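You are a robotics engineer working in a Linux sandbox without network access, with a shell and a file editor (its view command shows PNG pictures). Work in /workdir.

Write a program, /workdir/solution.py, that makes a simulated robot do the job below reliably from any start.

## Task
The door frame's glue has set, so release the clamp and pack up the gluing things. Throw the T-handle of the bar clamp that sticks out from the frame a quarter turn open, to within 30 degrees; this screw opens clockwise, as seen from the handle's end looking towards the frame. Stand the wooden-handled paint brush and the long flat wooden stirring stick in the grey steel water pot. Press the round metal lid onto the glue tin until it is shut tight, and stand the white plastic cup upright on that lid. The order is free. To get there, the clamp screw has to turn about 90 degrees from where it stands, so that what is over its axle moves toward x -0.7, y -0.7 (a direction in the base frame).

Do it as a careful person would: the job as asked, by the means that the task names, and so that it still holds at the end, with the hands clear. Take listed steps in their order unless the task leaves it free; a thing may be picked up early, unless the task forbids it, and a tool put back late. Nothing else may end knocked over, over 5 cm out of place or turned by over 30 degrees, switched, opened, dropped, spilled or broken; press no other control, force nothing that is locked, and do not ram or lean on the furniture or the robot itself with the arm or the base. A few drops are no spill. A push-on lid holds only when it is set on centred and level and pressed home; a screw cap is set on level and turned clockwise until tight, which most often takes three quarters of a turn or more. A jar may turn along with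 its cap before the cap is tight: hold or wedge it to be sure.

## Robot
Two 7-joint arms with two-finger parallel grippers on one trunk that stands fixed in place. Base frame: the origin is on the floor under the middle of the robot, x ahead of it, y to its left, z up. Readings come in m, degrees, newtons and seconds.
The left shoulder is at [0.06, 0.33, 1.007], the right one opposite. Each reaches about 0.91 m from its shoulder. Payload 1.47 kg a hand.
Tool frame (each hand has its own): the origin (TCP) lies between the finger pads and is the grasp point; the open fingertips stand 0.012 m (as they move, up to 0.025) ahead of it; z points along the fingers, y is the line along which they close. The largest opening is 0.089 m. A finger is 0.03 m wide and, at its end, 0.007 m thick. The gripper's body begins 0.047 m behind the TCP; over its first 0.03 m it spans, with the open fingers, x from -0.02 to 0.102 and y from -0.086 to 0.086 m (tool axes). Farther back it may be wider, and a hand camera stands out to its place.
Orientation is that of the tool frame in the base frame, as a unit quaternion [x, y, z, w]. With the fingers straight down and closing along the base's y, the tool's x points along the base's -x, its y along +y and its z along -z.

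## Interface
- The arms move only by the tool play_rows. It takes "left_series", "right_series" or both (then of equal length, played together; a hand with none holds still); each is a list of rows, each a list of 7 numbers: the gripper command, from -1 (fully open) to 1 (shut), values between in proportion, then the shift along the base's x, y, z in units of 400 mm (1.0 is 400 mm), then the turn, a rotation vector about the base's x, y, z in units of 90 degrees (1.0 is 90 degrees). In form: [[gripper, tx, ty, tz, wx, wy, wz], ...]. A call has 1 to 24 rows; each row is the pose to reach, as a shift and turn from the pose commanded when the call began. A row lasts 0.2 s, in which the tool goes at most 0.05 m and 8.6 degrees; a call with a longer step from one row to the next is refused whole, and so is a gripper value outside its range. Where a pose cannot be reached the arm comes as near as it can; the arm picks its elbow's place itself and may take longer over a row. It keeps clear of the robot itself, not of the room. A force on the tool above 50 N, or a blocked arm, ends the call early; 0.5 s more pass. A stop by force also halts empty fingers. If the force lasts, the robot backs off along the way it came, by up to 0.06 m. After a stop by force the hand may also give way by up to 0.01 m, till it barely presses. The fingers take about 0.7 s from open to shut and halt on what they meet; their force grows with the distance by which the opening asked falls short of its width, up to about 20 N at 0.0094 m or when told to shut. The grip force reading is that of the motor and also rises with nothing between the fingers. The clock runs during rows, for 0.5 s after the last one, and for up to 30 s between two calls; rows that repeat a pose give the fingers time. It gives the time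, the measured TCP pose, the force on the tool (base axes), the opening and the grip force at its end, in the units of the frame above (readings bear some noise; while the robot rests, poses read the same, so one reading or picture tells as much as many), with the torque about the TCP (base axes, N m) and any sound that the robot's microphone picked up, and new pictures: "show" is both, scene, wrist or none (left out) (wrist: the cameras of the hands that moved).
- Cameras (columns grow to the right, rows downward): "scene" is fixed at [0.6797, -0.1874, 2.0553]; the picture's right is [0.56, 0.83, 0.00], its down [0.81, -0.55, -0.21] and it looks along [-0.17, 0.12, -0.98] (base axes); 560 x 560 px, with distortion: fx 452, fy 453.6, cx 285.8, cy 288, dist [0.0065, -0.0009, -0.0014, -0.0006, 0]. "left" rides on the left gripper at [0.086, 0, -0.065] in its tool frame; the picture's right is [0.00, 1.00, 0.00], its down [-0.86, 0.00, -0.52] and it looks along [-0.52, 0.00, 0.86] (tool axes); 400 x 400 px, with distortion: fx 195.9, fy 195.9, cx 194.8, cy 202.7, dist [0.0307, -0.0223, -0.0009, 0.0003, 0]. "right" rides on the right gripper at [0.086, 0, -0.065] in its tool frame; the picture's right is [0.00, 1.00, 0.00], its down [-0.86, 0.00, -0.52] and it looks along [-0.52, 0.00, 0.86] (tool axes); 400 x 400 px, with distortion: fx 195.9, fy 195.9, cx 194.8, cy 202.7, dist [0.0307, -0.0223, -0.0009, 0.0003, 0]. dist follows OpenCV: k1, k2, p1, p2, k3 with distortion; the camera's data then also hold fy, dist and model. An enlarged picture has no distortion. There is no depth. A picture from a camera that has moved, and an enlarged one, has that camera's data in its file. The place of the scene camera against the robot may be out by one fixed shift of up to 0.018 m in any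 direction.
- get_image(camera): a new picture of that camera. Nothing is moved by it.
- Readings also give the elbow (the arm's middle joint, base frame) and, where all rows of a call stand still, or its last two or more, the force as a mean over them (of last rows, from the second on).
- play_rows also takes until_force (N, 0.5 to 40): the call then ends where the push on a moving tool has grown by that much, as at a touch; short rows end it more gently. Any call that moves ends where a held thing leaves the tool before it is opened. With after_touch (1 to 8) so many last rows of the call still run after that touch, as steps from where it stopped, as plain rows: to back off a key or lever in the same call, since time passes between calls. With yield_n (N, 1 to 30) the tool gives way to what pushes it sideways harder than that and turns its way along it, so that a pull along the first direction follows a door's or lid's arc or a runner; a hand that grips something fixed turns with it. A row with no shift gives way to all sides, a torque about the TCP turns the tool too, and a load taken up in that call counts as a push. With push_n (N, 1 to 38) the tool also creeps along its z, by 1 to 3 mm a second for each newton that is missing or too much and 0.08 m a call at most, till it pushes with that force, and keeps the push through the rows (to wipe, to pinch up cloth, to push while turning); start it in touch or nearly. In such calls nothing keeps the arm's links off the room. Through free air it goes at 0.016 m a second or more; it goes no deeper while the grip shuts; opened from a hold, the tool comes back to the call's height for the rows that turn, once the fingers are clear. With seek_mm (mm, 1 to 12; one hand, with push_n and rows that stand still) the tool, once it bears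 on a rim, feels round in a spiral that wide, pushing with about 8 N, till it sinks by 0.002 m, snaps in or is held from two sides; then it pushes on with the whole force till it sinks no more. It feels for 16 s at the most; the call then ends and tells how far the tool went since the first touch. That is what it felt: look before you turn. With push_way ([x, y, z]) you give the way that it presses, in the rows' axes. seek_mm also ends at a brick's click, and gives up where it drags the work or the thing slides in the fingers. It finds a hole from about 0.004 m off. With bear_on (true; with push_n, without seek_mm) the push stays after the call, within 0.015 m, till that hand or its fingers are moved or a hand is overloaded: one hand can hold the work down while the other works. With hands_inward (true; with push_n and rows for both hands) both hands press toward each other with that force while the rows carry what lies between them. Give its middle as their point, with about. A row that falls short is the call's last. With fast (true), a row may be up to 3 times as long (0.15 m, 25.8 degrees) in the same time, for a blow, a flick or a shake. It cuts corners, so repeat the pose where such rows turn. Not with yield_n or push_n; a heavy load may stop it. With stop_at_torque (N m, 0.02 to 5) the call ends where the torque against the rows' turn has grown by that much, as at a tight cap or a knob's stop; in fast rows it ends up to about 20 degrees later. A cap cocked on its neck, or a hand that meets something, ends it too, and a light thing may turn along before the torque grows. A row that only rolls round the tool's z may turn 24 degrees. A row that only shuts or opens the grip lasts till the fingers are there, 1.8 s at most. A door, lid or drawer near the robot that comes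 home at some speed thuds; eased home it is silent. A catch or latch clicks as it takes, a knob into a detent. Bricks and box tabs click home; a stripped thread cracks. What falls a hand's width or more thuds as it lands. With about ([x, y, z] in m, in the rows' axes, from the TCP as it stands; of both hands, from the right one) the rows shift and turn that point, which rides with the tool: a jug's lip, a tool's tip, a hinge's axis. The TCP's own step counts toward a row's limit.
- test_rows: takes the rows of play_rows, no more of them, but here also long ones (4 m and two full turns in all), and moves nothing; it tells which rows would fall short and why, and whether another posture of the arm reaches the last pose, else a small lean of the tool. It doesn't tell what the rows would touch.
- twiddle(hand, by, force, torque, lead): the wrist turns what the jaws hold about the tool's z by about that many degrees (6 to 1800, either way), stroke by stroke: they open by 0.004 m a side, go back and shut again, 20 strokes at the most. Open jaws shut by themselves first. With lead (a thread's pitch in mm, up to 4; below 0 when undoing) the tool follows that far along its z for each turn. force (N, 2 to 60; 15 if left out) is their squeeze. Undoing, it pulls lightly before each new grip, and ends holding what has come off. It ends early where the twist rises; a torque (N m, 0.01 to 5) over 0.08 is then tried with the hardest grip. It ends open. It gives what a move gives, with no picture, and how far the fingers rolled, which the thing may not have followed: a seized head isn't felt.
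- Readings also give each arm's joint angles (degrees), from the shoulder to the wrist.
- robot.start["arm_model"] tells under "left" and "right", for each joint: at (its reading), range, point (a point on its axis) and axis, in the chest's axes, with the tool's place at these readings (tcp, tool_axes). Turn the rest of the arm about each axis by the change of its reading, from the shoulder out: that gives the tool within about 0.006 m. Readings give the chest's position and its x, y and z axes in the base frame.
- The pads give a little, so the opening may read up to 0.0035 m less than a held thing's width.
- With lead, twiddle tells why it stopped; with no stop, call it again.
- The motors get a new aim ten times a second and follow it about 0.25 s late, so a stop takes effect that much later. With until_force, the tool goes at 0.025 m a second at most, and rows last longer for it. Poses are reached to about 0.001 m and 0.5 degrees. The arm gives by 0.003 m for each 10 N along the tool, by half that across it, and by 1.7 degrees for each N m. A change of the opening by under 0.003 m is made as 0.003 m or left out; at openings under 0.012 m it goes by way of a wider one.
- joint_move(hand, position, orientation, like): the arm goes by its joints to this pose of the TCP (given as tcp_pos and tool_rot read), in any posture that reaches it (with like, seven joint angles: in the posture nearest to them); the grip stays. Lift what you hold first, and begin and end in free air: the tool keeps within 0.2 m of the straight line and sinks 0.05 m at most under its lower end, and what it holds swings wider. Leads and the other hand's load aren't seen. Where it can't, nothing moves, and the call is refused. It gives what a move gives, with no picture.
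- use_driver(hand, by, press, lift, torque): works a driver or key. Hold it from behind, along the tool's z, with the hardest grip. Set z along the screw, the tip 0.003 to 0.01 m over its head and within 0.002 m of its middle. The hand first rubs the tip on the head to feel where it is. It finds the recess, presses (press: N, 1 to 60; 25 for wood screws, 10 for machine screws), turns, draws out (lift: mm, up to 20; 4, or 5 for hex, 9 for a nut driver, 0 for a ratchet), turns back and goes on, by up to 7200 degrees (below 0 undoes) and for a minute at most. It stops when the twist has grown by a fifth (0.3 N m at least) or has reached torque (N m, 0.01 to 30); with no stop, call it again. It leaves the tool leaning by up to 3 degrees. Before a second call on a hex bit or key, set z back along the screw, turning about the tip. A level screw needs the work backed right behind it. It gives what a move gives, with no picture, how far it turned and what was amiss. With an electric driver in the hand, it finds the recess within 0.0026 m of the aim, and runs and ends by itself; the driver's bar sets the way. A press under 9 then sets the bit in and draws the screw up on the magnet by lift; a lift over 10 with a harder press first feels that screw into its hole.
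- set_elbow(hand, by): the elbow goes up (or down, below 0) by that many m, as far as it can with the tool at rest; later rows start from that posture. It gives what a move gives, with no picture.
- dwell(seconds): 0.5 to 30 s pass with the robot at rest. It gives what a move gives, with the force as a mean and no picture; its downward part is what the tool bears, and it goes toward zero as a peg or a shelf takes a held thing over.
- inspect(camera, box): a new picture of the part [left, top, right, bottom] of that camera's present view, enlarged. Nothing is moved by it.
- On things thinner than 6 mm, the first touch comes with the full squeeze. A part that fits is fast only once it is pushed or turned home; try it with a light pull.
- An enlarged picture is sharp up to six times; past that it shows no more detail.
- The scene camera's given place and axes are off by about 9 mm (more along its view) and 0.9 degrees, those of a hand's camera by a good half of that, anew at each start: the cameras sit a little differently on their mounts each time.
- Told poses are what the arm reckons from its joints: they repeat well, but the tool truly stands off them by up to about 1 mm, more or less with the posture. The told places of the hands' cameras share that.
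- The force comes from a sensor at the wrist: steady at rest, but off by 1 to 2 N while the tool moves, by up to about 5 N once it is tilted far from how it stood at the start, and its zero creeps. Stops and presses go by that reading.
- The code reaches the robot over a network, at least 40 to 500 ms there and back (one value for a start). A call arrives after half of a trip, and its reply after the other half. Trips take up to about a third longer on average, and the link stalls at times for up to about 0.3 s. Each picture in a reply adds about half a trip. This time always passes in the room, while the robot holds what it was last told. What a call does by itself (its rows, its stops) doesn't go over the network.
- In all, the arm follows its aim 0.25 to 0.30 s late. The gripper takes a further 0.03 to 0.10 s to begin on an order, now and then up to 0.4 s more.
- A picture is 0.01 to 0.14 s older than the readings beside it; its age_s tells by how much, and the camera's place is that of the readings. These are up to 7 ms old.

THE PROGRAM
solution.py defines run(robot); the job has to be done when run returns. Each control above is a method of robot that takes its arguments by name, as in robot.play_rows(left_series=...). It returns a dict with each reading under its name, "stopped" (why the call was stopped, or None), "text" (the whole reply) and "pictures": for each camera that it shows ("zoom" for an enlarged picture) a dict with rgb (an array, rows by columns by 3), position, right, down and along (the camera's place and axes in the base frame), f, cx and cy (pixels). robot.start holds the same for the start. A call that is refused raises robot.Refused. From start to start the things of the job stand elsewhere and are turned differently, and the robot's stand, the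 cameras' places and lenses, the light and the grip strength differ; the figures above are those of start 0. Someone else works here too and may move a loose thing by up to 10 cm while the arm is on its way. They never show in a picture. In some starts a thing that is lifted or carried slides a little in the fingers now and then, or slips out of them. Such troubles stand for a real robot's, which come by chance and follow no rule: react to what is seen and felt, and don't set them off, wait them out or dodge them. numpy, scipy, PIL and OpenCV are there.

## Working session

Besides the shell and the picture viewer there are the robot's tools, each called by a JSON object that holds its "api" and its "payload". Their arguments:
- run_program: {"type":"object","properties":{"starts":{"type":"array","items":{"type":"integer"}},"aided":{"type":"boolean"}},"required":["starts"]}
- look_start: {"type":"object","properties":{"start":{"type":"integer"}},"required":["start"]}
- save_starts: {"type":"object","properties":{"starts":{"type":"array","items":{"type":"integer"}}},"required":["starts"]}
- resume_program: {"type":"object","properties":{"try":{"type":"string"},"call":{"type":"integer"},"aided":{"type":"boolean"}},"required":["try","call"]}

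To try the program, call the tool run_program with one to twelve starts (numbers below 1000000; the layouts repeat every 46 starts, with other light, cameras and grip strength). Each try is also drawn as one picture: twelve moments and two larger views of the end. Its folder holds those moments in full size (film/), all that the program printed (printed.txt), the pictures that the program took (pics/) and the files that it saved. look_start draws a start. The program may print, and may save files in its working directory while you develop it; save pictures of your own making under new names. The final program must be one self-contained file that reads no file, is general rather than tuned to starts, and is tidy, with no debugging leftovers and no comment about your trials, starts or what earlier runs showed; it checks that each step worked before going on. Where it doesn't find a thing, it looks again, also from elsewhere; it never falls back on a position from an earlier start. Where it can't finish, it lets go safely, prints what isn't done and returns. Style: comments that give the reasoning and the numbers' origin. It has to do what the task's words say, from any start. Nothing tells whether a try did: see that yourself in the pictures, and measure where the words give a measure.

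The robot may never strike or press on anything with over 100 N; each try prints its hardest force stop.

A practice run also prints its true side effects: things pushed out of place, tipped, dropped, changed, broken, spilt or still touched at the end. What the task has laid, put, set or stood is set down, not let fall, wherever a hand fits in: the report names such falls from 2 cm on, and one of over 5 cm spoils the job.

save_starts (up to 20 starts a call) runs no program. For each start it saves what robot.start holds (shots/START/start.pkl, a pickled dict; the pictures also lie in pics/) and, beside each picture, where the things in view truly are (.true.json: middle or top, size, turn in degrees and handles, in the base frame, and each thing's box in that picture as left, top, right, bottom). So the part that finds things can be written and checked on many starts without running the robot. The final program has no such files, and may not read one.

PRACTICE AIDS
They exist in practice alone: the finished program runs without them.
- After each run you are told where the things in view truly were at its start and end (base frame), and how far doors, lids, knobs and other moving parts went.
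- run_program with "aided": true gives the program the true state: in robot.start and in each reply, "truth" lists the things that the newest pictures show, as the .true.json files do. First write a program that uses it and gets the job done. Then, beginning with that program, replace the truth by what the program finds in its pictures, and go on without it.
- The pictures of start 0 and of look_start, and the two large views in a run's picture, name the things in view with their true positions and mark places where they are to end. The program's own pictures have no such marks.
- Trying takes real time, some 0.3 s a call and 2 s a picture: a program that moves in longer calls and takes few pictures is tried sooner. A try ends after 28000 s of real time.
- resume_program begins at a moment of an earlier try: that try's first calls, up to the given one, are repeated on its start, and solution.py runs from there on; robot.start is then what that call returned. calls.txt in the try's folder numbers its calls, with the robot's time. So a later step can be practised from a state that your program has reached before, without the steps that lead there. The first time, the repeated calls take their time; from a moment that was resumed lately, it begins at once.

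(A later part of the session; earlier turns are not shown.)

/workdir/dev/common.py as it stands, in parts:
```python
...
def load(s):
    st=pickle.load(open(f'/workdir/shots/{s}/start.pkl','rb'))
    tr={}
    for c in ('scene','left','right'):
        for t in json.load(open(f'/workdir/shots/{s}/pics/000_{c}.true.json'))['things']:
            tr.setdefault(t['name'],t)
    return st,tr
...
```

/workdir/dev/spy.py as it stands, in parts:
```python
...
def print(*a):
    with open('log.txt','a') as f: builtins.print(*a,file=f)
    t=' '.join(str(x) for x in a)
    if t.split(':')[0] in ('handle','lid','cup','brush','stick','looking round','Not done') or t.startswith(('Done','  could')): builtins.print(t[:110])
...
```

```bash
cd /workdir; cat src/a_head.py; grep -n "def bench_solids" -A28 src/b_plan.py; grep -n "def region" -A22 src/d2_eyes.py
```

```text
"""Release the bar clamp and pack up the gluing things.

The job is done in this order: clamp, lid, cup, brush, stick.  Brush and stick come last because
they stand tall in the pot and would be in the way of the other work; the wide brush goes in first.

Each step looks for its things, plans with a model of the arms and the room, looks again from
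close by just before it touches anything, and checks the outcome.  A step that goes wrong is
begun again from a fresh look.  Lengths are in metres, angles in degrees, forces in newtons.
"""
from contextlib import suppress
from dataclasses import dataclass, field, replace
from functools import lru_cache
from itertools import product

import cv2
import numpy as np
from scipy.optimize import least_squares
from scipy.spatial.transform import Rotation

# Sizes of the workplace and its things, measured in rectified pictures and by touch.
BENCH = 0.800           # height of the bench top
FRAME = 0.843           # height of the door frame's upper face
STILE_WIDTH = 0.139     # the frame's member that lies along the bench's edge
BENCH_MARGIN = 0.012    # by this much the bench reaches past the stile
AXLE = 0.824            # height of the clamp screw
BAR_HALF, BAR_RADIUS = 0.077, 0.0065        # the T-handle's cross bar
TIN_TOP, TIN_RADIUS = 0.938, 0.059
LID_THICK, LID_RADIUS = 0.007, 0.055
LID_SHUT = TIN_TOP + 0.004                  # the lid's upper face when it is pressed home
CUP_HEIGHT, CUP_RADIUS = 0.075, 0.038
CUP_AXIS, CUP_SLOPE = 0.034, 7.0            # of the tapered cup on its side: its middle's height, its axis' rise
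POT_TOP, POT_FLOOR, POT_RADIUS = 0.895, 0.805, 0.036
ON_EDGE = BENCH + 0.05  # the top of a brush that has fallen so as to stand on its narrow side

# The gripper.  Its fingers swing on links, so the tips advance as they shut.
FULL_OPEN = 0.089
TIP_BY_OPENING = ([0.0, 0.02, 0.03, 0.045, 0.06, 0.07, 0.08, 0.089],
                  [0.0242, 0.0253, 0.025, 0.0238, 0.0211, 0.0189, 0.0158, 0.0124])
FINGER_HALF = 0.015     # half a finger's width
CAMERA_PLACE = np.array([0.086, 0.0, -0.065])       # in the tool frame
CAMERA_LEAN = 31.2      # the hand camera looks this far off the tool's z, toward the fingers

UP = np.array([0.0, 0.0, 1.0])


class Trouble(Exception):
    """Something did not go as planned; the step has to begin again from a new look."""


class NoRoute(Trouble):
    """The arm cannot get there.  Nothing has touched anything."""


# ---------------------------------------------------------------------------------- geometry

def unit(vector):
    return vector / np.linalg.norm(vector, axis=-1, keepdims=True)


def flat(azimuth):
    """The level unit vector that points at this azimuth."""
    return np.array([np.cos(np.radians(azimuth)), np.sin(np.radians(azimuth)), 0.0])


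def bearing(vector):
    return float(np.degrees(np.arctan2(vector[1], vector[0])))


def wrap(angle):
    return (angle + 180.0) % 360.0 - 180.0


def at_height(place, height):
    return np.array([place[0], place[1], height])


def apart(first, second):
    """Distance of two places as seen from above."""
    return float(np.hypot(first[0] - second[0], first[1] - second[1]))


def turn(rotation_vector):
    return Rotation.from_rotvec(rotation_vector, degrees=True).as_matrix()


def pose(place, axes):
    """A 4 x 4 transform; stacks of places and axes give a stack of them."""
    result = np.zeros(np.shape(place)[:-1] + (4, 4))
    result[..., :3, :3], result[..., :3, 3], result[..., 3, 3] = axes, place, 1.0
    return result


def apply(transform, points):
    """Carry points (n x 3) by a transform, or by each of a stack of transforms."""
    return points @ np.swapaxes(transform[..., :3, :3], -1, -2) + transform[..., None, :3, 3]


def shifted(transform, shift):
    return pose(transform[:3, 3] + shift, transform[:3, :3])


def backed(transform, distance):
    """The tool's pose drawn back along its fingers."""
    return shifted(transform, -distance * transform[:3, 2])


def hand_pose(place, azimuth, tilt, roll=0.0):
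    """Fingers tilted from straight down toward the azimuth; with no roll the camera leads."""
    ahead, tilt = flat(azimuth), np.radians(tilt)
    x = ahead * np.cos(tilt) + UP * np.sin(tilt)
    z = ahead * np.sin(tilt) - UP * np.cos(tilt)
    return pose(place, np.column_stack([x, np.cross(z, x), z]) @ turn(roll * UP))


def tip_ahead(opening):
    return float(np.interp(opening, *TIP_BY_OPENING))


def between(start, end, step, angle):
    """Evenly spaced poses from start (left out) to end; both may be stacks of poses."""
    shift = end[..., :3, 3] - start[..., :3, 3]
    swing = Rotation.from_matrix(end[..., :3, :3] @ np.swapaxes(start[..., :3, :3], -1, -2))
    swing = swing.as_rotvec(degrees=True)
    count = max(np.linalg.norm(shift, axis=-1).max() / step,
                np.linalg.norm(swing, axis=-1).max() / angle)
    shares = np.linspace(0.0, 1.0, int(count) + 2)[1:]
    return [pose(start[..., :3, 3] + share * shift, turn(share * swing) @ start[..., :3, :3])
            for share in shares]


@dataclass
class Thing:
    """Where a thing was last seen: the middle of its upper face, and the way that it points."""
    place: np.ndarray
    azimuth: float = 0.0
    state: str = ""     # after a slip: "fallen" on its side, where a cup's place is on its axis, or "upturned"

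    @property
    def along(self):
        return flat(self.azimuth)

    @property
    def across(self):
        """The level direction to its left."""
        return flat(self.azimuth + 90.0)

    @property
    def pose(self):
        return pose(self.place, turn(self.azimuth * UP))
79:    def region(self, name):
80-        """The middle and the reach of where a thing can be; all are near the frame's corner."""
81-        if name == "frame":
82-            return np.array([0.45, 0.0, FRAME]), 0.65
83-        frame = self.things["frame"]
84-        if name == "handle":
85-            return at_height(frame.place + 0.2 * frame.along + 0.42 * frame.across, AXLE), 0.1
86-        return at_height(frame.place - 0.17 * frame.along - 0.3 * frame.across, BENCH), 0.45
87-
88-    def support(self, places, name):
89-        """The height of what a thing with its middle at these places would rest on."""
90-        solids = [bench_solids(self.things["frame"])[part] for part in ("bench", "stile", "rail")]
91-        under = self.things.get({"lid": "tin", "cup": "lid"}.get(name))
92-        if under and under.place[2] > TIN_TOP - 0.01:       # the open tin would not bear the cup
93-            solids.append(Solid(under.place, TIN_TOP if name == "lid" else LID_SHUT, TIN_RADIUS))
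94-        return np.max([solid.top * (solid.distance(places * [1, 1, 0]) == 0) for solid in solids], 0)
95-
96-    def sweep(self, name, picture, centre, reach, state=""):
97-        """Guesses for a thing within reach of the centre, on whatever it may rest there."""
98-        shape, thickness = SHAPES[f"{state} {name}".strip()], CUP_AXIS if state == "fallen" else THICKNESS[name]
99-        grid, guesses = level_grid(centre, np.arange(-reach, reach, 0.02)), []
100-        supports = self.support(grid, name)
101-        for height in np.unique(supports[supports > 0]):
```

```bash
cd /workdir; grep -n "def bench_solids" -A22 src/*.py | cut -c1-170; ls runs/049_start517 | head; python3 - <<'E'
import json,glob,numpy as np
f=glob.glob('shots/11/pics/*scene*.true.json')
print(517%46, f)
d=json.load(open(f[0]))
print(str(d)[:1500])
E
grep -n "DROP\|brush:\|stick:" runs/049_start510/log.txt runs/049_start520/log.txt runs/049_start531/log.txt | cut -c1-200
```

```text
src/d2_eyes.py:14:def bench_solids(frame):
src/d2_eyes.py-15-    """The bench and the door frame on it, from the stile's outer corner and the way that it runs."""
src/d2_eyes.py-16-    def block(along, outward, top):
src/d2_eyes.py-17-        centre = frame.place + np.mean(along) * frame.along + np.mean(outward) * frame.across
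src/d2_eyes.py-18-        return Solid(centre, top, 0.0, frame.azimuth, (np.ptp(along) / 2, np.ptp(outward) / 2))
src/d2_eyes.py-19-    return {"bench": block((-1.0, 2.0), (-1.5, BENCH_MARGIN), BENCH),
src/d2_eyes.py-20-            "stile": block((0.0, 2.0), (-STILE_WIDTH, 0.0), FRAME),
src/d2_eyes.py-21-            "rail": block((0.12, 0.27), (-1.0, -STILE_WIDTH), FRAME),
src/d2_eyes.py-22-            "clamp": block((0.18, 0.23), (0.0, 0.35), 0.86),
src/d2_eyes.py-23-            "wall": block((-2.0, 2.0), (1.5, 2.0), 2.5), "shelf": block((-2.0, -1.2), (-2.0, 2.0), 2.5)}
src/d2_eyes.py-24-
src/d2_eyes.py-25-
src/d2_eyes.py-26-class Eyes:
src/d2_eyes.py-27-    """Where the things were last seen, and what has been learnt about the cameras.
src/d2_eyes.py-28-
src/d2_eyes.py-29-    Looks are taken with an arm's hand camera, or with the scene camera where no arm is given.
src/d2_eyes.py-30-    """
src/d2_eyes.py-31-
src/d2_eyes.py-32-    def __init__(self, robot, arms):
src/d2_eyes.py-33-        self.robot, self.arms, self.things = robot, arms, {}
src/d2_eyes.py-34-        self.mounts = {camera: np.zeros(6) for camera in MOUNT_SPREADS}
src/d2_eyes.py-35-        self.sightings = []
src/d2_eyes.py-36-
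L007_scene_picture_survey.pkl
L008_sceneZ_enlarge_confirm.pkl
L009_sceneZ_enlarge_confirm.pkl
L010_sceneZ_enlarge_confirm.pkl
L011_sceneZ_enlarge_confirm.pkl
L012_sceneZ_enlarge_confirm.pkl
L013_sceneZ_enlarge_confirm.pkl
L014_sceneZ_enlarge_confirm.pkl
L015_sceneZ_enlarge_confirm.pkl
L018_right_picture_view.pkl
11 ['shots/11/pics/000_scene.true.json']
{'time_s': 0.0, 'things': [{'name': 'clamp screw', 'centre': [0.495, 0.251, 0.824], 'handles': [[0.452, 0.362, 0.824]], 'moves': 'turns', 'axis': [0.71, -0.71, 0.0], 'pivot': [0.444, 0.302, 0.824], 'now': -0.0, 'shut_open': [-5400.0, 1980.0], 'box': [378, 190, 451, 325]}, {'name': 'paint brush', 'centre': [0.634, -0.493, 0.808], 'size': [0.22, 0.051, 0.017], 'yaw': 96.0, 'tilt': 0, 'foot_top_z': [0.8, 0.817], 'handles': [[0.641, -0.557, 0.808]], 'box': [115, 375, 205, 436]}, {'name': 'brush water pot', 'centre': [0.423, -0.395, 0.847], 'size': [0.072, 0.072, 0.095], 'yaw': 71.0, 'tilt': 0, 'foot_top_z': [0.8, 0.895], 'box': [144, 289, 181, 329]}, {'name': 'glue tin', 'centre': [0.529, -0.323, 0.869], 'size': [0.116, 0.116, 0.138], 'yaw': -142.0, 'tilt': 0, 'foot_top_z': [0.8, 0.938], 'box': [175, 300, 234, 364]}, {'name': 'stirring stick', 'centre': [0.791, -0.422, 0.804], 'size': [0.302, 0.021, 0.008], 'yaw': -32.0, 'tilt': 0, 'foot_top_z': [0.8, 0.808], 'box': [198, 392, 226, 526]}, {'name': 'glue cup', 'centre': [0.884, -0.348, 0.838], 'size': [0.078, 0.076, 0.075], 'yaw': 57.0, 'tilt': 0, 'foot_top_z': [0.8, 0.875], 'box': [237, 462, 273, 499]}, {'name': 'tin lid', 'centre': [0.665, -0.156, 0.847], 'size': [0.11, 0.11, 0.007], 'yaw': 45.0, 'tilt': 0, 'foot_top_z': [0.843, 0.85], 'box': [270, 335, 317, 381]}, {'name': 'tape measure', 'centre': [0.354, -0.467, 0.833], 'size': [0.072, 0.032, 0.067], 'yaw': 85.0, 'tilt': 1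, 'foot_top_z': [0.8, 0.867], 'box': [113, 285, 145, 3
runs/049_start510/log.txt:97:DROP brush hand [ 0.58 -0.37  1.05] -> [0.563, -0.392, 0.808] 0 145.0
runs/049_start510/log.txt:98:brush: test drop
runs/049_start510/log.txt:112:DROP brush hand [ 0.48 -0.5   1.04] -> [0.397, -0.482, 0.809] 1 72.0
runs/049_start510/log.txt:113:brush: test drop
runs/049_start510/log.txt:141:DROP stick hand [ 0.72 -0.22  1.08] -> [0.739, -0.311, 0.804] 0 96.0
runs/049_start510/log.txt:142:stick: test drop
runs/049_start510/log.txt:156:DROP stick hand [ 0.76 -0.36  1.03] -> [0.826, -0.311, 0.804] 180 69.0
runs/049_start510/log.txt:157:stick: test drop
runs/049_start520/log.txt:94:DROP brush hand [ 0.45 -0.25  1.14] -> [0.584, -0.3, 0.808] 0 156.0
runs/049_start520/log.txt:95:brush: test drop
runs/049_start520/log.txt:111:DROP brush hand [ 0.47 -0.27  1.11] -> [0.426, -0.32, 0.808] 179 119.0
runs/049_start520/log.txt:112:brush: test drop
runs/049_start520/log.txt:148:DROP stick hand [ 0.82 -0.44  0.95] -> [0.896, -0.467, 0.825] 8 158.0
runs/049_start520/log.txt:149:stick: test drop
runs/049_start520/log.txt:166:DROP stick hand [ 0.81 -0.42  1.  ] -> [0.867, -0.45, 0.804] 0 154.0
runs/049_start520/log.txt:167:stick: test drop
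runs/049_start520/log.txt:180:stick: right arm: stopped in row 6 (right hand): the held thing left the tool; the commanded pose is now the measured one
runs/049_start531/log.txt:96:DROP brush hand [-0.01 -0.81  0.97] -> [0.036, -0.768, 0.808] 0 46.0
runs/049_start531/log.txt:97:brush: test drop
runs/049_start531/log.txt:109:DROP brush hand [ 0.01 -0.77  1.02] -> [-0.044, -0.708, 0.808] 179 0.0
runs/049_start531/log.txt:110:brush: test drop
runs/049_start531/log.txt:136:DROP stick hand [ 0.61 -0.79  1.03] -> [0.735, -0.802, 0.804] 0 111.0
runs/049_start531/log.txt:137:stick: test drop
```

```bash
cd /workdir; sed -n 1,275p src/d2_eyes.py
```

```text
# ---------------------------------------------------------------------- looking for the things

THICKNESS = {"tin": TIN_TOP - BENCH, "lid": LID_THICK, "cup": CUP_HEIGHT, "pot": POT_TOP - BENCH,
             "brush": 0.017, "stick": 0.008}
# How far a camera may sit off its told mount, by the robot's specification: shifts (m) and turns
# (radians) in its own axes.
MOUNT_SPREADS = {"scene": np.array([0.015, 0.015, 0.02, 0.012, 0.012, 0.012]),
                 "left": np.array([0.004, 0.004, 0.005, 0.007, 0.007, 0.007]),
                 "right": np.array([0.004, 0.004, 0.005, 0.007, 0.007, 0.007])}


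def bench_solids(frame):
    """The bench and the door frame on it, from the stile's outer corner and the way that it runs."""
    def block(along, outward, top):
        centre = frame.place + np.mean(along) * frame.along + np.mean(outward) * frame.across
        return Solid(centre, top, 0.0, frame.azimuth, (np.ptp(along) / 2, np.ptp(outward) / 2))
    return {"bench": block((-1.0, 2.0), (-1.5, BENCH_MARGIN), BENCH),
            "stile": block((0.0, 2.0), (-STILE_WIDTH, 0.0), FRAME),
            "rail": block((0.12, 0.27), (-1.0, -STILE_WIDTH), FRAME),
            "clamp": block((0.18, 0.23), (0.0, 0.35), 0.86),
            "wall": block((-2.0, 2.0), (1.5, 2.0), 2.5), "shelf": block((-2.0, -1.2), (-2.0, 2.0), 2.5)}


class Eyes:
    """Where the things were last seen, and what has been learnt about the cameras.

    Looks are taken with an arm's hand camera, or with the scene camera where no arm is given.
    """

    def __init__(self, robot, arms):
        self.robot, self.arms, self.things = robot, arms, {}
        self.mounts = {camera: np.zeros(6) for camera in MOUNT_SPREADS}
        self.sightings = []

    def picture(self, arm=None):
        camera = arm.side if arm else "scene"
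        if arm:
            balls = np.vstack([finger_balls(arm.width), HAND_BALLS[:6]])
            balls = np.column_stack([apply(arm.pose, balls[:, :3]), balls[:, 3]])
        else:
            balls = np.vstack([np.column_stack(each.chain.balls(each.posture, each.width)) for each in self.arms])
        return Picture(camera, self.robot.get_image(camera=camera)["pictures"][camera], self.mounts[camera], balls)

    def enlarge(self, picture, place, extent):
        """A new picture of the part around the place, if that is much smaller than the whole."""
        corners = picture.project(place + 1.2 * extent * np.array([flat(azimuth) for azimuth in range(0, 360, 45)]))
        half = max(np.ptp(corners, axis=0).max() / 2, picture.size / 12)      # sharp up to six times
        if half > picture.size / 2.6:
            return picture
        middle = corners.mean(0).clip(half, picture.size - half)
        reply = self.robot.inspect(camera=picture.camera, box=[int(each) for each in (*middle - half, *middle + half)])
        return Picture(picture.camera, reply["pictures"]["zoom"], self.mounts[picture.camera], picture.balls)

    def confirm(self, name, picture, guesses):
        """Fit the guesses and note the best that is surely the thing; gives its score, or else 0.

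        A coarse picture is enlarged for this.
        """
        best, best_score, fit = None, 0.0, Picture.fit_stick if name == "stick" else Picture.fit_lying
        if name == "cup" and "pot" in self.things:      # seen at a slant, the pot's rim can pass for the cup's
            guesses = [guess for guess in guesses if apart(guess.place, self.things["pot"].place) > 0.05]
        fits = [best_fit(picture.fit_lying(shape, guess) for shape in outlines(name, guess)) for guess in guesses]
        for thing, score in sorted(fits, key=lambda each: -each[1])[:3]:
            shape = outlines(name, thing)[0]
            if score > 0.5 * shape.sure and best_score < shape.sure + 0.12:
                coarse = score < shape.sure or picture.pixel_at(thing.place) > 0.0013
                close = self.enlarge(picture, thing.place, shape.extent) if coarse else picture
                thing, score = best_fit(fit(close, each, thing) for each in outlines(name, thing))
                if score >= max(best_score, shape.sure):
                    best, best_score = thing, score
        if best:
            self.things[name] = best
            sight = (best.place - picture.eye) @ picture.pose[:3, :3]
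            self.sightings.append((name, picture.camera, picture.told, sight, best.place[2]))
        return best_score

    def region(self, name):
        """The middle and the reach of where a thing can be; all are near the frame's corner."""
        if name == "frame":
            return np.array([0.45, 0.0, FRAME]), 0.65
        frame = self.things["frame"]
        if name == "handle":
            return at_height(frame.place + 0.2 * frame.along + 0.42 * frame.across, AXLE), 0.1
        return at_height(frame.place - 0.17 * frame.along - 0.3 * frame.across, BENCH), 0.45

    def support(self, places, name):
        """The height of what a thing with its middle at these places would rest on."""
        solids = [bench_solids(self.things["frame"])[part] for part in ("bench", "stile", "rail")]
        under = self.things.get({"lid": "tin", "cup": "lid"}.get(name))
        if under and under.place[2] > TIN_TOP - 0.01:       # the open tin would not bear the cup
            solids.append(Solid(under.place, TIN_TOP if name == "lid" else LID_SHUT, TIN_RADIUS))
        return np.max([solid.top * (solid.distance(places * [1, 1, 0]) == 0) for solid in solids], 0)

    def sweep(self, name, picture, centre, reach, state=""):
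        """Guesses for a thing within reach of the centre, on whatever it may rest there."""
        shape, thickness = SHAPES[f"{state} {name}".strip()], CUP_AXIS if state == "fallen" else THICKNESS[name]
        grid, guesses = level_grid(centre, np.arange(-reach, reach, 0.02)), []
        supports = self.support(grid, name)
        for height in np.unique(supports[supports > 0]):
            low, high = grid[supports == height].min(0), grid[supports == height].max(0)
            guesses += picture.search(shape, at_height((low + high) / 2, height + thickness),
                                      (high - low).max() / 2 + 0.02, np.arange(0, shape.symmetry or 1, 3),
                                      4 if height == BENCH else 2, lambda places: self.support(places, name) == height)
        return [replace(guess, state=state) for guess in guesses]

    def find(self, name, picture):
        """Search all of the picture where the thing can be."""
        shape, (centre, reach) = SHAPES[name], self.region(name)
        if name == "frame":
            return self.confirm(name, picture, picture.search(shape, centre, reach, np.arange(0, 360, 2), 2))
        if name == "handle":
            azimuths = self.things["frame"].azimuth - 90 + np.array([-2, 0, 2])
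            return self.confirm(name, picture, picture.search(shape, centre, reach, azimuths, 3))
        guesses = self.sweep(name, picture, centre, reach)
        if name in ("brush", "stick"):      # on its edge it scores over 0.8, and other thin things up to 0.7
            shape, height = SHAPES[f"fallen {name}"], ON_EDGE if name == "brush" else BENCH + THICKNESS[name]
            raised = picture.search(shape, at_height(centre, height), reach, np.arange(0, shape.symmetry, 3), 4)
            guesses += [replace(each, state="fallen") for each in raised if picture.fit_lying(shape, each)[1] > 0.8]
        score = self.confirm(name, picture, guesses)
        if score or name != "cup" or name not in self.things:
            return score
        # A fallen cup's outline changes much with the line of sight, so it is sought patch by patch.
        guesses = self.sweep(name, picture, centre, reach, "upturned")
        for patch in level_grid(centre, np.arange(0.08 - reach, reach, 0.15)).reshape(-1, 3):
            guesses += self.sweep(name, picture, patch, 0.08, "fallen")
        # Seen at a slant of 50 degrees or more, a standing cup has the same outline.
        return self.confirm(name, picture, [each for each in guesses if unit(picture.eye - each.place)[2] > 0.72])

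    def follow(self, name, picture, reach=0.13):
        """Search near where the thing was, at the same height; someone may have moved it by 0.1."""
        last = self.things[name]
        shapes = outlines(name, last)
        azimuths = last.azimuth + (np.arange(-45, 46, 3) if shapes[0].symmetry else np.zeros(1))
        guesses = [replace(each, state=last.state) for shape in shapes
                   for each in picture.search(shape, last.place, reach, azimuths, 3)]
        if name == "stick":     # from close by both ends may be hidden; then it has not moved lengthwise
            guesses = [replace(each, place=each.place + ((last.place - each.place) @ each.along) * each.along)
                       for each in guesses]
        return self.confirm(name, picture, [last] + guesses)

    def unmoved(self, name, picture):
        """Whether a thing that may be mostly hidden by the robot shows where it was."""
        last = self.things[name]
        seen, score = best_fit(picture.fit_lying(replace(shape, shown=0.2), last) for shape in outlines(name, last))
        return score >= SHAPES[name].sure and apart(seen.place, last.place) < 0.008

    def look(self, arm, name):
        """The thing as the hand's camera sees it now, or else the scene camera."""
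        last, picture = self.things[name], self.picture(arm)
        if not (self.follow(name, picture) or self.unmoved(name, picture) or self.follow(name, self.picture())):
            raise Trouble(f"the {name} is not where it was")
        seen = self.things[name]
        if name == "stick":     # which end is the pointed one is better seen from afar
            seen.azimuth = last.azimuth + wrap(2 * (seen.azimuth - last.azimuth)) / 2
        return seen

    def moved(self, name):
        """Whether the scene camera sees that a thing has been moved.  If not, the closer look stands."""
        last, scene = self.things[name], self.picture()
        there = self.unmoved(name, self.enlarge(scene, last.place, SHAPES[name].extent))
        # Where the arm hides it, the tin's lower rim can pass for a lid, but scores under 0.6.
        if not there and self.follow(name, scene) > 0.66 and apart(self.things[name].place, last.place) > 0.015:
            return True
        self.things[name] = last
        return False

    def calibrate(self):
        """Work out how the cameras really sit, from things that were seen from several sides.

        The mounts are set so that all lines of sight to one thing meet at its known height.
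        """
        sightings = [each for each in self.sightings if not SHAPES[each[0]].symmetry]
        names, spreads = sorted({each[0] for each in sightings}), np.concatenate(list(MOUNT_SPREADS.values()))

        def mounts(values):
            return dict(zip(MOUNT_SPREADS, (values[:len(spreads)] * spreads).reshape(-1, 6)))

        def misses(values):
            result, twists = [values[:len(spreads)]], mounts(values)
            places = dict(zip(names, values[len(spreads):].reshape(-1, 2)))
            for name, camera, told, sight, height in sightings:
                eye, point = apply(told @ twist(twists[camera]), np.array([np.zeros(3), sight]))
                result.append((onto(eye, point, height) - self.things[name].place)[:2] / 0.0005 - places[name])
            return np.concatenate(result)
        values = np.zeros(len(spreads) + 2 * len(names))
        for loss in ("soft_l1", "cauchy"):      # the last ignores a thing that was moved meanwhile
            values = least_squares(misses, values, loss=loss, f_scale=2.0).x
        self.mounts = mounts(values)

    def bar_angle(self, arm):
        """How far the T-handle has turned from level, as both the hand's and the scene camera see it."""
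        handle, shape, angles = self.things["handle"], SHAPES["handle"], np.arange(-40, 140, 6)
        freedom = np.diag([0.003, 0.003, 0.001, 0.03, 0.0, 0.0])
        guesses = [handle.pose @ pose(np.zeros(3), turn([angle, 0, 0])) for angle in angles]
        fits = [[picture.fit(shape, guess, freedom, 0.01) for guess in guesses]
                for picture in (self.picture(arm), self.enlarge(self.picture(), handle.place, 0.11))]
        best = np.sum([[score for _, score in each] for each in fits], 0).argmax()
        placed, score = best_fit(each[best] for each in fits)
        if score < shape.sure:
            raise Trouble("the clamp's handle cannot be made out")
        self.things["handle"] = replace(handle, place=at_height(placed[:3, 3], AXLE))
        return float(angles[best])

    def in_hand(self, arm, name, held, end):
        """A held rod's pose in the hand, where it may have slid or pivoted about the finger pads.

        The camera sees its face, so its distance and its pitch show in how wide it looks.  With
        end -1 the rod is held the other way round.
        """
        picture, face = self.picture(arm), pose(THICKNESS[name] / 2 * UP, np.eye(3))
        shape = replace(SHAPES[name], pieces=SHAPES[name].pieces * [end, end, 1, end, end, 1, 1, 1, 1])
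        shape.pieces[:, 6] = EITHER     # the room behind it is now lighter, now darker
        pads = (np.linalg.inv(held @ face) @ [0, 0, 0.012, 1])[:3] * [1, 0, 0]
        turns = np.array([[0, 0.05, 0], [0, 0, 0.02]])
        slides = np.diag([0.004, 0.001, 0.002, 0.0, 0.0, 0.0])[:3]
        freedom = np.vstack([slides, np.hstack([np.cross(pads, turns), turns])])
        fits = [picture.fit(shape, arm.pose @ held @ face @ twist(pitch * freedom[3]), freedom, 0.004)
                for pitch in (0, -1.5, 1.5, -3, 3)]
        placed, score = best_fit(fits)
        seen = np.linalg.inv(arm.pose) @ placed @ np.linalg.inv(face)
        # The fit's own error puts the rod's foot up to 7 mm off, so less than that is no slip.
        foot = np.array([[shape.extent, 0.0, 0.0]])
        return seen if score > 0.5 and np.linalg.norm(apply(seen, foot) - apply(held, foot)) > 0.007 else held

    def stands(self, name, before, after):
        """Whether a rod stands in the pot, from scene pictures taken before and after it was put there.

        Each way to lean on the rim is tried: where the rod's upper part would show, the picture
        has to have changed, and to be the colour of wood when set against the bench.
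        """
        pot, length = self.things["pot"], 2 * SHAPES[name].extent
        styles = np.array(list(product(range(0, 360, 4), range(3, 31, 3))))
        outward = np.array([flat(azimuth) for azimuth in styles[:, 0]])[:, None]
        lean = np.radians(styles[:, 1])[:, None, None]
        runs = (length - THICKNESS["pot"] - np.linspace(0.02, 0.08, 9))[:, None]
        points = pot.place + 0.026 * outward + runs * (np.sin(lean) * outward + np.cos(lean) * UP)
        bench = np.nanmedian(after.plan(self.region("pot")[0], 20, 0.01), (0, 1))
        tones = after.tones_at(points)
        signs = np.minimum(strength(WOOD, tones - bench), strength(EITHER, tones - before.tones_at(points)))
        return np.nan_to_num(signs).clip(0, 1).mean(1).max() > 0.6

    def clutter(self, picture, known):
        """Solids for whatever else lies on the bench and is not hidden by the known solids.

        Wooden tools and rags are lighter than the bench and at least as warm, a tape measure is
        blue, and a pencil red.
        """
        cell, cells = 0.004, 140
        centre = self.region("pot")[0] + 0.02 * UP
        places, tones = level_grid(centre, np.arange(-cells, cells + 1) * cell), picture.plan(centre, cells, cell)
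        free = (self.support(places, "pot") == BENCH) & np.isfinite(tones[..., 0])
        for height, solid in product(np.arange(BENCH, 1.11, 0.03), known):
            if height < solid.top + 0.02:
                free &= solid.distance(onto(picture.eye, places, height) * [1, 1, 0]) > 0.015
        light, red, yellow = np.moveaxis(tones - np.median(tones[free], 0), -1, 0)
        # For each kind: where it shows, its least width and length in cells, its margin and its height.
        kinds = (((light > 0.35) & (red + yellow > 0.0), 5, 0, 0.007, 0.065),
                 (red + yellow < -0.6, 2, 0, 0.03, 0.065),
                 (red - yellow > 0.17, 1, 10, 0.007, 0.01))
        solids = []
        for odd, thinnest, shortest, radius, height in kinds:
            odd = cv2.morphologyEx((odd & free).astype(np.uint8), cv2.MORPH_OPEN, np.ones((thinnest, thinnest)))
            for outline in cv2.findContours(odd, cv2.RETR_EXTERNAL, cv2.CHAIN_APPROX_SIMPLE)[0]:
                (x, y), sides, azimuth = cv2.minAreaRect(outline)
                if max(sides) >= shortest:
                    middle, halves = places[round(y), round(x)], cell * np.array(sides) / 2
                    solids.append(Solid(middle, BENCH + height, radius, azimuth, halves))
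        return solids
```

```bash
cd /workdir; sed -n 128,175p runs/049_start531/log.txt | cut -c1-200; ls runs/049_start531 | grep -v "^L" ; ls runs/049_start531 | grep "^L" | tail -22; cat /tmp/m.py; ls dev
```

```text
    #288 scene stick err 1.3 0.7 0.0 az -0.4 s 0.95
survey ['brush', 'cup', 'handle', 'lid'] []
    begin side  right (-1, -0.07, 0.02, 30) 1.49 off 1
    #294 right stick err -0.5 0.7 0.0 az -0.3 s 0.99
    #296 right stick err 0.3 1.1 0.0 az -0.4 s 0.99
    held stick same prior [ 0.2624 -0.9139  0.9137] new [ 0.2624 -0.9139  0.9137] true [0.263, -0.915, 0.914] w 0.0192
  #309 play_rows ['heard: thud']
  #309(308) MOVED stirring stick [ 0.574 -0.875  0.958] -> [ 0.735 -0.802  0.804] rel [ 0.05  -0.002  0.059] -> [-0.133  0.002  0.215] tilt 0 yaw 111.0 w 0.0528
DROP stick hand [ 0.61 -0.79  1.03] -> [0.735, -0.802, 0.804] 0 111.0
stick: test drop
    #319 scene cup err -0.6 0.4 0.0 az 0.0 s 0.78
    #322 scene pot err -0.1 0.1 0.0 az 0.0 s 0.85
    stands brush True
    stands stick True(na) False
    #325 scene stick not seen
    begin side  right None 0.26 off 0
    #331 right stick not seen
    begin side  right None 0.11 off 1
    #336 right stick not seen
    begin side  right None 0.1 off 1
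    #341 right stick not seen
    begin side  right None 0.28 off 0
    #346 right stick not seen
    begin side  right None 0.26 off 0
    #353 right stick not seen
    begin side  right None 0.22 off 5
    #358 right stick not seen
survey ['brush', 'cup', 'handle', 'lid'] ['stick']
Not done: stand the stick in the pot.
calls.txt
film
film.png
log.txt
pics
printed.txt
solution.py
L330_rightZ_enlarge_confirm.pkl
L331_rightZ_enlarge_confirm.pkl
L333_right_picture_view.pkl
L334_rightZ_enlarge_confirm.pkl
L335_rightZ_enlarge_confirm.pkl
L336_rightZ_enlarge_confirm.pkl
L338_right_picture_view.pkl
L339_rightZ_enlarge_confirm.pkl
L340_rightZ_enlarge_confirm.pkl
L341_rightZ_enlarge_confirm.pkl
L343_right_picture_view.pkl
L344_rightZ_enlarge_confirm.pkl
L345_rightZ_enlarge_confirm.pkl
L346_rightZ_enlarge_confirm.pkl
L350_right_picture_view.pkl
L351_rightZ_enlarge_confirm.pkl
L352_rightZ_enlarge_confirm.pkl
L353_rightZ_enlarge_confirm.pkl
L355_right_picture_view.pkl
L356_rightZ_enlarge_confirm.pkl
L357_rightZ_enlarge_confirm.pkl
L358_rightZ_enlarge_confirm.pkl
import sys,cv2,numpy as np
d=sys.argv[1]; tiles=[]
for n in sys.argv[2:]:
    im=cv2.resize(cv2.imread('/workdir/runs/%s/pics/%s.png'%(d,n)),(400,400)); cv2.putText(im,n,(5,20),0,0.6,(0,0,255),2); tiles.append(im)
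while len(tiles)%4: tiles.append(0*tiles[0])
cv2.imwrite('/workdir/viz/a.png',np.vstack([np.hstack(tiles[i:i+4]) for i in range(0,len(tiles),4)]))
all.sh
base.py
build.py
common.py
data.py
drop.py
drop2.py
dropcup.py
ends.py
ex1.py
ex10.py
ex2.py
ex3.py
ex4.py
ex5.py
ex6.py
ex7.py
ex8.py
ex9.py
expo.py
eyes_truth.py
fake.py
lib.py
lib2.py
mc.py
mc2.py
mc3.py
mc4.py
mc5.py
mkresume.py
putback.py
rep.sh
show.py
spy.py
stats.py
t1.py
t10.py
t11.py
t12.py
t13.py
t14.py
t15.py
t16.py
t17.py
t18.py
t19.py
t2.py
t20.py
t21.py
t22.py
t23.py
t24.py
t25.py
t26.py
t27.py
t28.py
t29.py
t3.py
t30.py
t32.py
t4.py
t5.py
t6.py
t7.py
t8.py
t9.py
t_cal.py
t_cupv.py
t_fr.py
t_hand.py
t_kin.py
t_more.py
t_ov.py
t_prof.py
t_rest.py
t_scene.py
t_stands.py
t_w.py
trk.py
why.py
why4.py
why5.py
x_cup.py
```

```bash
cd /workdir; ls runs/049_start531/pics | tail -40 | tr '\n' ' '; echo; ls runs/049_start531 | grep "^L3[12]"; cat dev/spy.py | head -70; ls runs/047_start1078/pics | tail -30 | tr '\n' ' '
```

```text
368_right.json 368_right.png 369_zoom.json 369_zoom.png 370_zoom.json 370_zoom.png 371_zoom.json 371_zoom.png 373_right.json 373_right.png 374_zoom.json 374_zoom.png 375_zoom.json 375_zoom.png 376_zoom.json 376_zoom.png 378_right.json 378_right.png 379_zoom.json 379_zoom.png 380_zoom.json 380_zoom.png 382_zoom.json 382_zoom.png 386_right.json 386_right.png 387_zoom.json 387_zoom.png 388_zoom.json 388_zoom.png 389_zoom.json 389_zoom.png 391_right.json 391_right.png 392_zoom.json 392_zoom.png 393_zoom.json 393_zoom.png 394_zoom.json 394_zoom.png 
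L318_scene_picture_survey.pkl
L319_sceneZ_enlarge_confirm.pkl
L320_sceneZ_enlarge_confirm.pkl
L321_sceneZ_enlarge_confirm.pkl
L322_sceneZ_enlarge_confirm.pkl
L323_sceneZ_enlarge_confirm.pkl
L324_sceneZ_enlarge_confirm.pkl
L325_sceneZ_enlarge_confirm.pkl
L328_right_picture_view.pkl
L329_rightZ_enlarge_confirm.pkl

import pickle, builtins, time as _time
np.set_printoptions(suppress=True,precision=4,linewidth=170)
_log=[]
def print(*a):
    with open('log.txt','a') as f: builtins.print(*a,file=f)
    t=' '.join(str(x) for x in a)
    if t.split(':')[0] in ('handle','lid','cup','brush','stick','looking round','Not done') or t.startswith(('Done','  could')): builtins.print(t[:110])
_NAMES={'paint brush':'brush','stirring stick':'stick','brush water pot':'pot','glue tin':'tin','tin lid':'lid','glue cup':'cup','clamp screw':'handle'}
class Spy:
    """dev only: logs what the truth says after each call"""
    def __init__(s,robot):
        s._r=robot; s.start=robot.start; s.Refused=robot.Refused; s.last={}; s.n=0; s.tool=None; s.w=0.089; s.gf=0; s.raw={}; s.job=None; s.q=None
    def __getattr__(s,name):
        f=getattr(s._r,name)
        def call(**kw):
            s.n+=1
            try: r=f(**kw)
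            except s.Refused as e:
                print('  #%d %s REFUSED %s'%(s.n,name,str(e)[:200])); raise
            if 'right_tcp_pos' in r:
                s.tool=pose(np.array(r['right_tcp_pos']),Rotation.from_quat(r['right_tool_rot']).as_matrix()); s.w=r['right_gripper_width']; s.gf=r['right_grip_force']; s.q=r['right_joint angles']
            if name in('play_rows','joint_move','test_rows','dwell'):
                ex=[l[:170] for l in r['text'].split('\n') if not l.startswith(('left_','right_','chest','time','every row','truth')) and 'joints allow' not in l and 'changed by as much' not in l]
                if ex: print('  #%d %s'%(s.n,name),ex)
            for t in r.get('truth',[]) if s.tool is not None else []:
                n=t['name']; s.raw[n]=t; c=np.array(t['centre'],float); rel=s.tool[:3,:3].T@(c-s.tool[:3,3])
                if n in s.last and n not in('wooden wedge','clamp screw','clamp jaw','packing block'):
                    d=np.linalg.norm(c-s.last[n][0]); dr=np.linalg.norm(rel-s.last[n][1])
                    if d>0.003 and dr>0.003 and (s.last[n][2]>=s.n-4 or s.gf<3):
                        print('  #%d(%d) MOVED'%(s.n,s.last[n][2]),n,s.last[n][0],'->',c,'rel',s.last[n][1].round(3),'->',rel.round(3),'tilt',t.get('tilt'),'yaw',t.get('yaw'),'w',s.w)
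                s.last[n]=(c,rel,s.n)
            if name in('get_image','inspect'):
                cam=kw['camera']; import sys as _s
                tag='_'.join(_s._getframe(k).f_code.co_name.strip('<>') for k in (2,3))
                pickle.dump(dict(pic=r['pictures']['zoom' if name=='inspect' else cam],all=dict(s.raw),cam=cam,tag=tag,tool=s.tool,width=s.w,q=s.q,mounts=s.job.eyes.mounts,things=dict((k,(v.place,v.azimuth)) for k,v in s.job.things.items())),open('L%03d_%s%s_%s.pkl'%(s.n,cam,'Z'*(name=='inspect'),tag),'wb'))
            return r
        return call
_confirm=Eyes.confirm
def _c(s,name,picture,guesses):
    ok=_confirm(s,name,picture,guesses); spy=s.robot; t={_NAMES.get(k):v for k,v in spy.raw.items()}
    if not ok: print('    #%d %s %s not seen'%(spy.n,picture.camera,name)); return ok
    th=s.things[name]; k='handle' if name=='frame' else name
    if k in t:
        t=t[k]; az=t.get('yaw',0) if name in RODS else 0
        if k=='handle':
            ax=unit(np.array(t['axis'],float)); p=np.array(t['pivot'])-.0365*ax; az=bearing(ax)
            if name=='frame': p=at_height(p+.4115*ax-.197*np.cross(UP,ax),FRAME); az+=90
        else: p=at_height(t['centre'],t['foot_top_z'][1])
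        e=(th.place-p)*1000
        print('    #%d %s %s err %.1f %.1f %.1f az %.1f s %.2f%s'%(spy.n,picture.camera,name,e@flat(az),e@flat(az+90),e[2],wrap(th.azimuth-az),ok,' WRONG' if np.abs(e).max()>(6 if s.mounts['right'].any() else 60) else ''))
    else: print('    #%d %s %s at'%(spy.n,picture.camera,name),th.place,round(th.azimuth,1))
    return ok
Eyes.confirm=_c
_bar=Eyes.bar_angle
def _b(s,arm):
    a=_bar(s,arm); print('    bar',a,arm.side,'true',s.robot.raw.get('clamp screw',{}).get('now')); return a
Eyes.bar_angle=_b
_st=Eyes.stands
def _s(s,name,*a):
    r=_st(s,name,*a); print("    stands",name,r if name in s.robot.job.done else "True(na) %s"%r); return r
Eyes.stands=_s
_ih=Eyes.in_hand
def _i(s,arm,name,held,end):
    r=_ih(s,arm,name,held,end); t={_NAMES.get(k):v for k,v in s.robot.raw.items()}.get(name)
    print('    held',name,'changed' if r is not held else 'same','prior',(arm.pose@held)[:3,3],'new',(arm.pose@r)[:3,3],'true',t and t['centre'],'w',arm.width); return r
Eyes.in_hand=_i
_sv=Job.survey
def _v(s): _sv(s); print('survey',sorted(s.done),sorted(s.unseen))
Job.survey=_v
352_zoom.json 352_zoom.png 354_right.json 354_right.png 355_zoom.json 355_zoom.png 356_zoom.json 356_zoom.png 357_zoom.json 357_zoom.png 359_right.json 359_right.png 360_zoom.json 360_zoom.png 361_zoom.json 361_zoom.png 362_zoom.json 362_zoom.png 365_right.json 365_right.png 366_zoom.json 366_zoom.png 367_zoom.json 367_zoom.png 368_zoom.json 368_zoom.png 370_right.json 370_right.png 371_zoom.json 371_zoom.png 
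```

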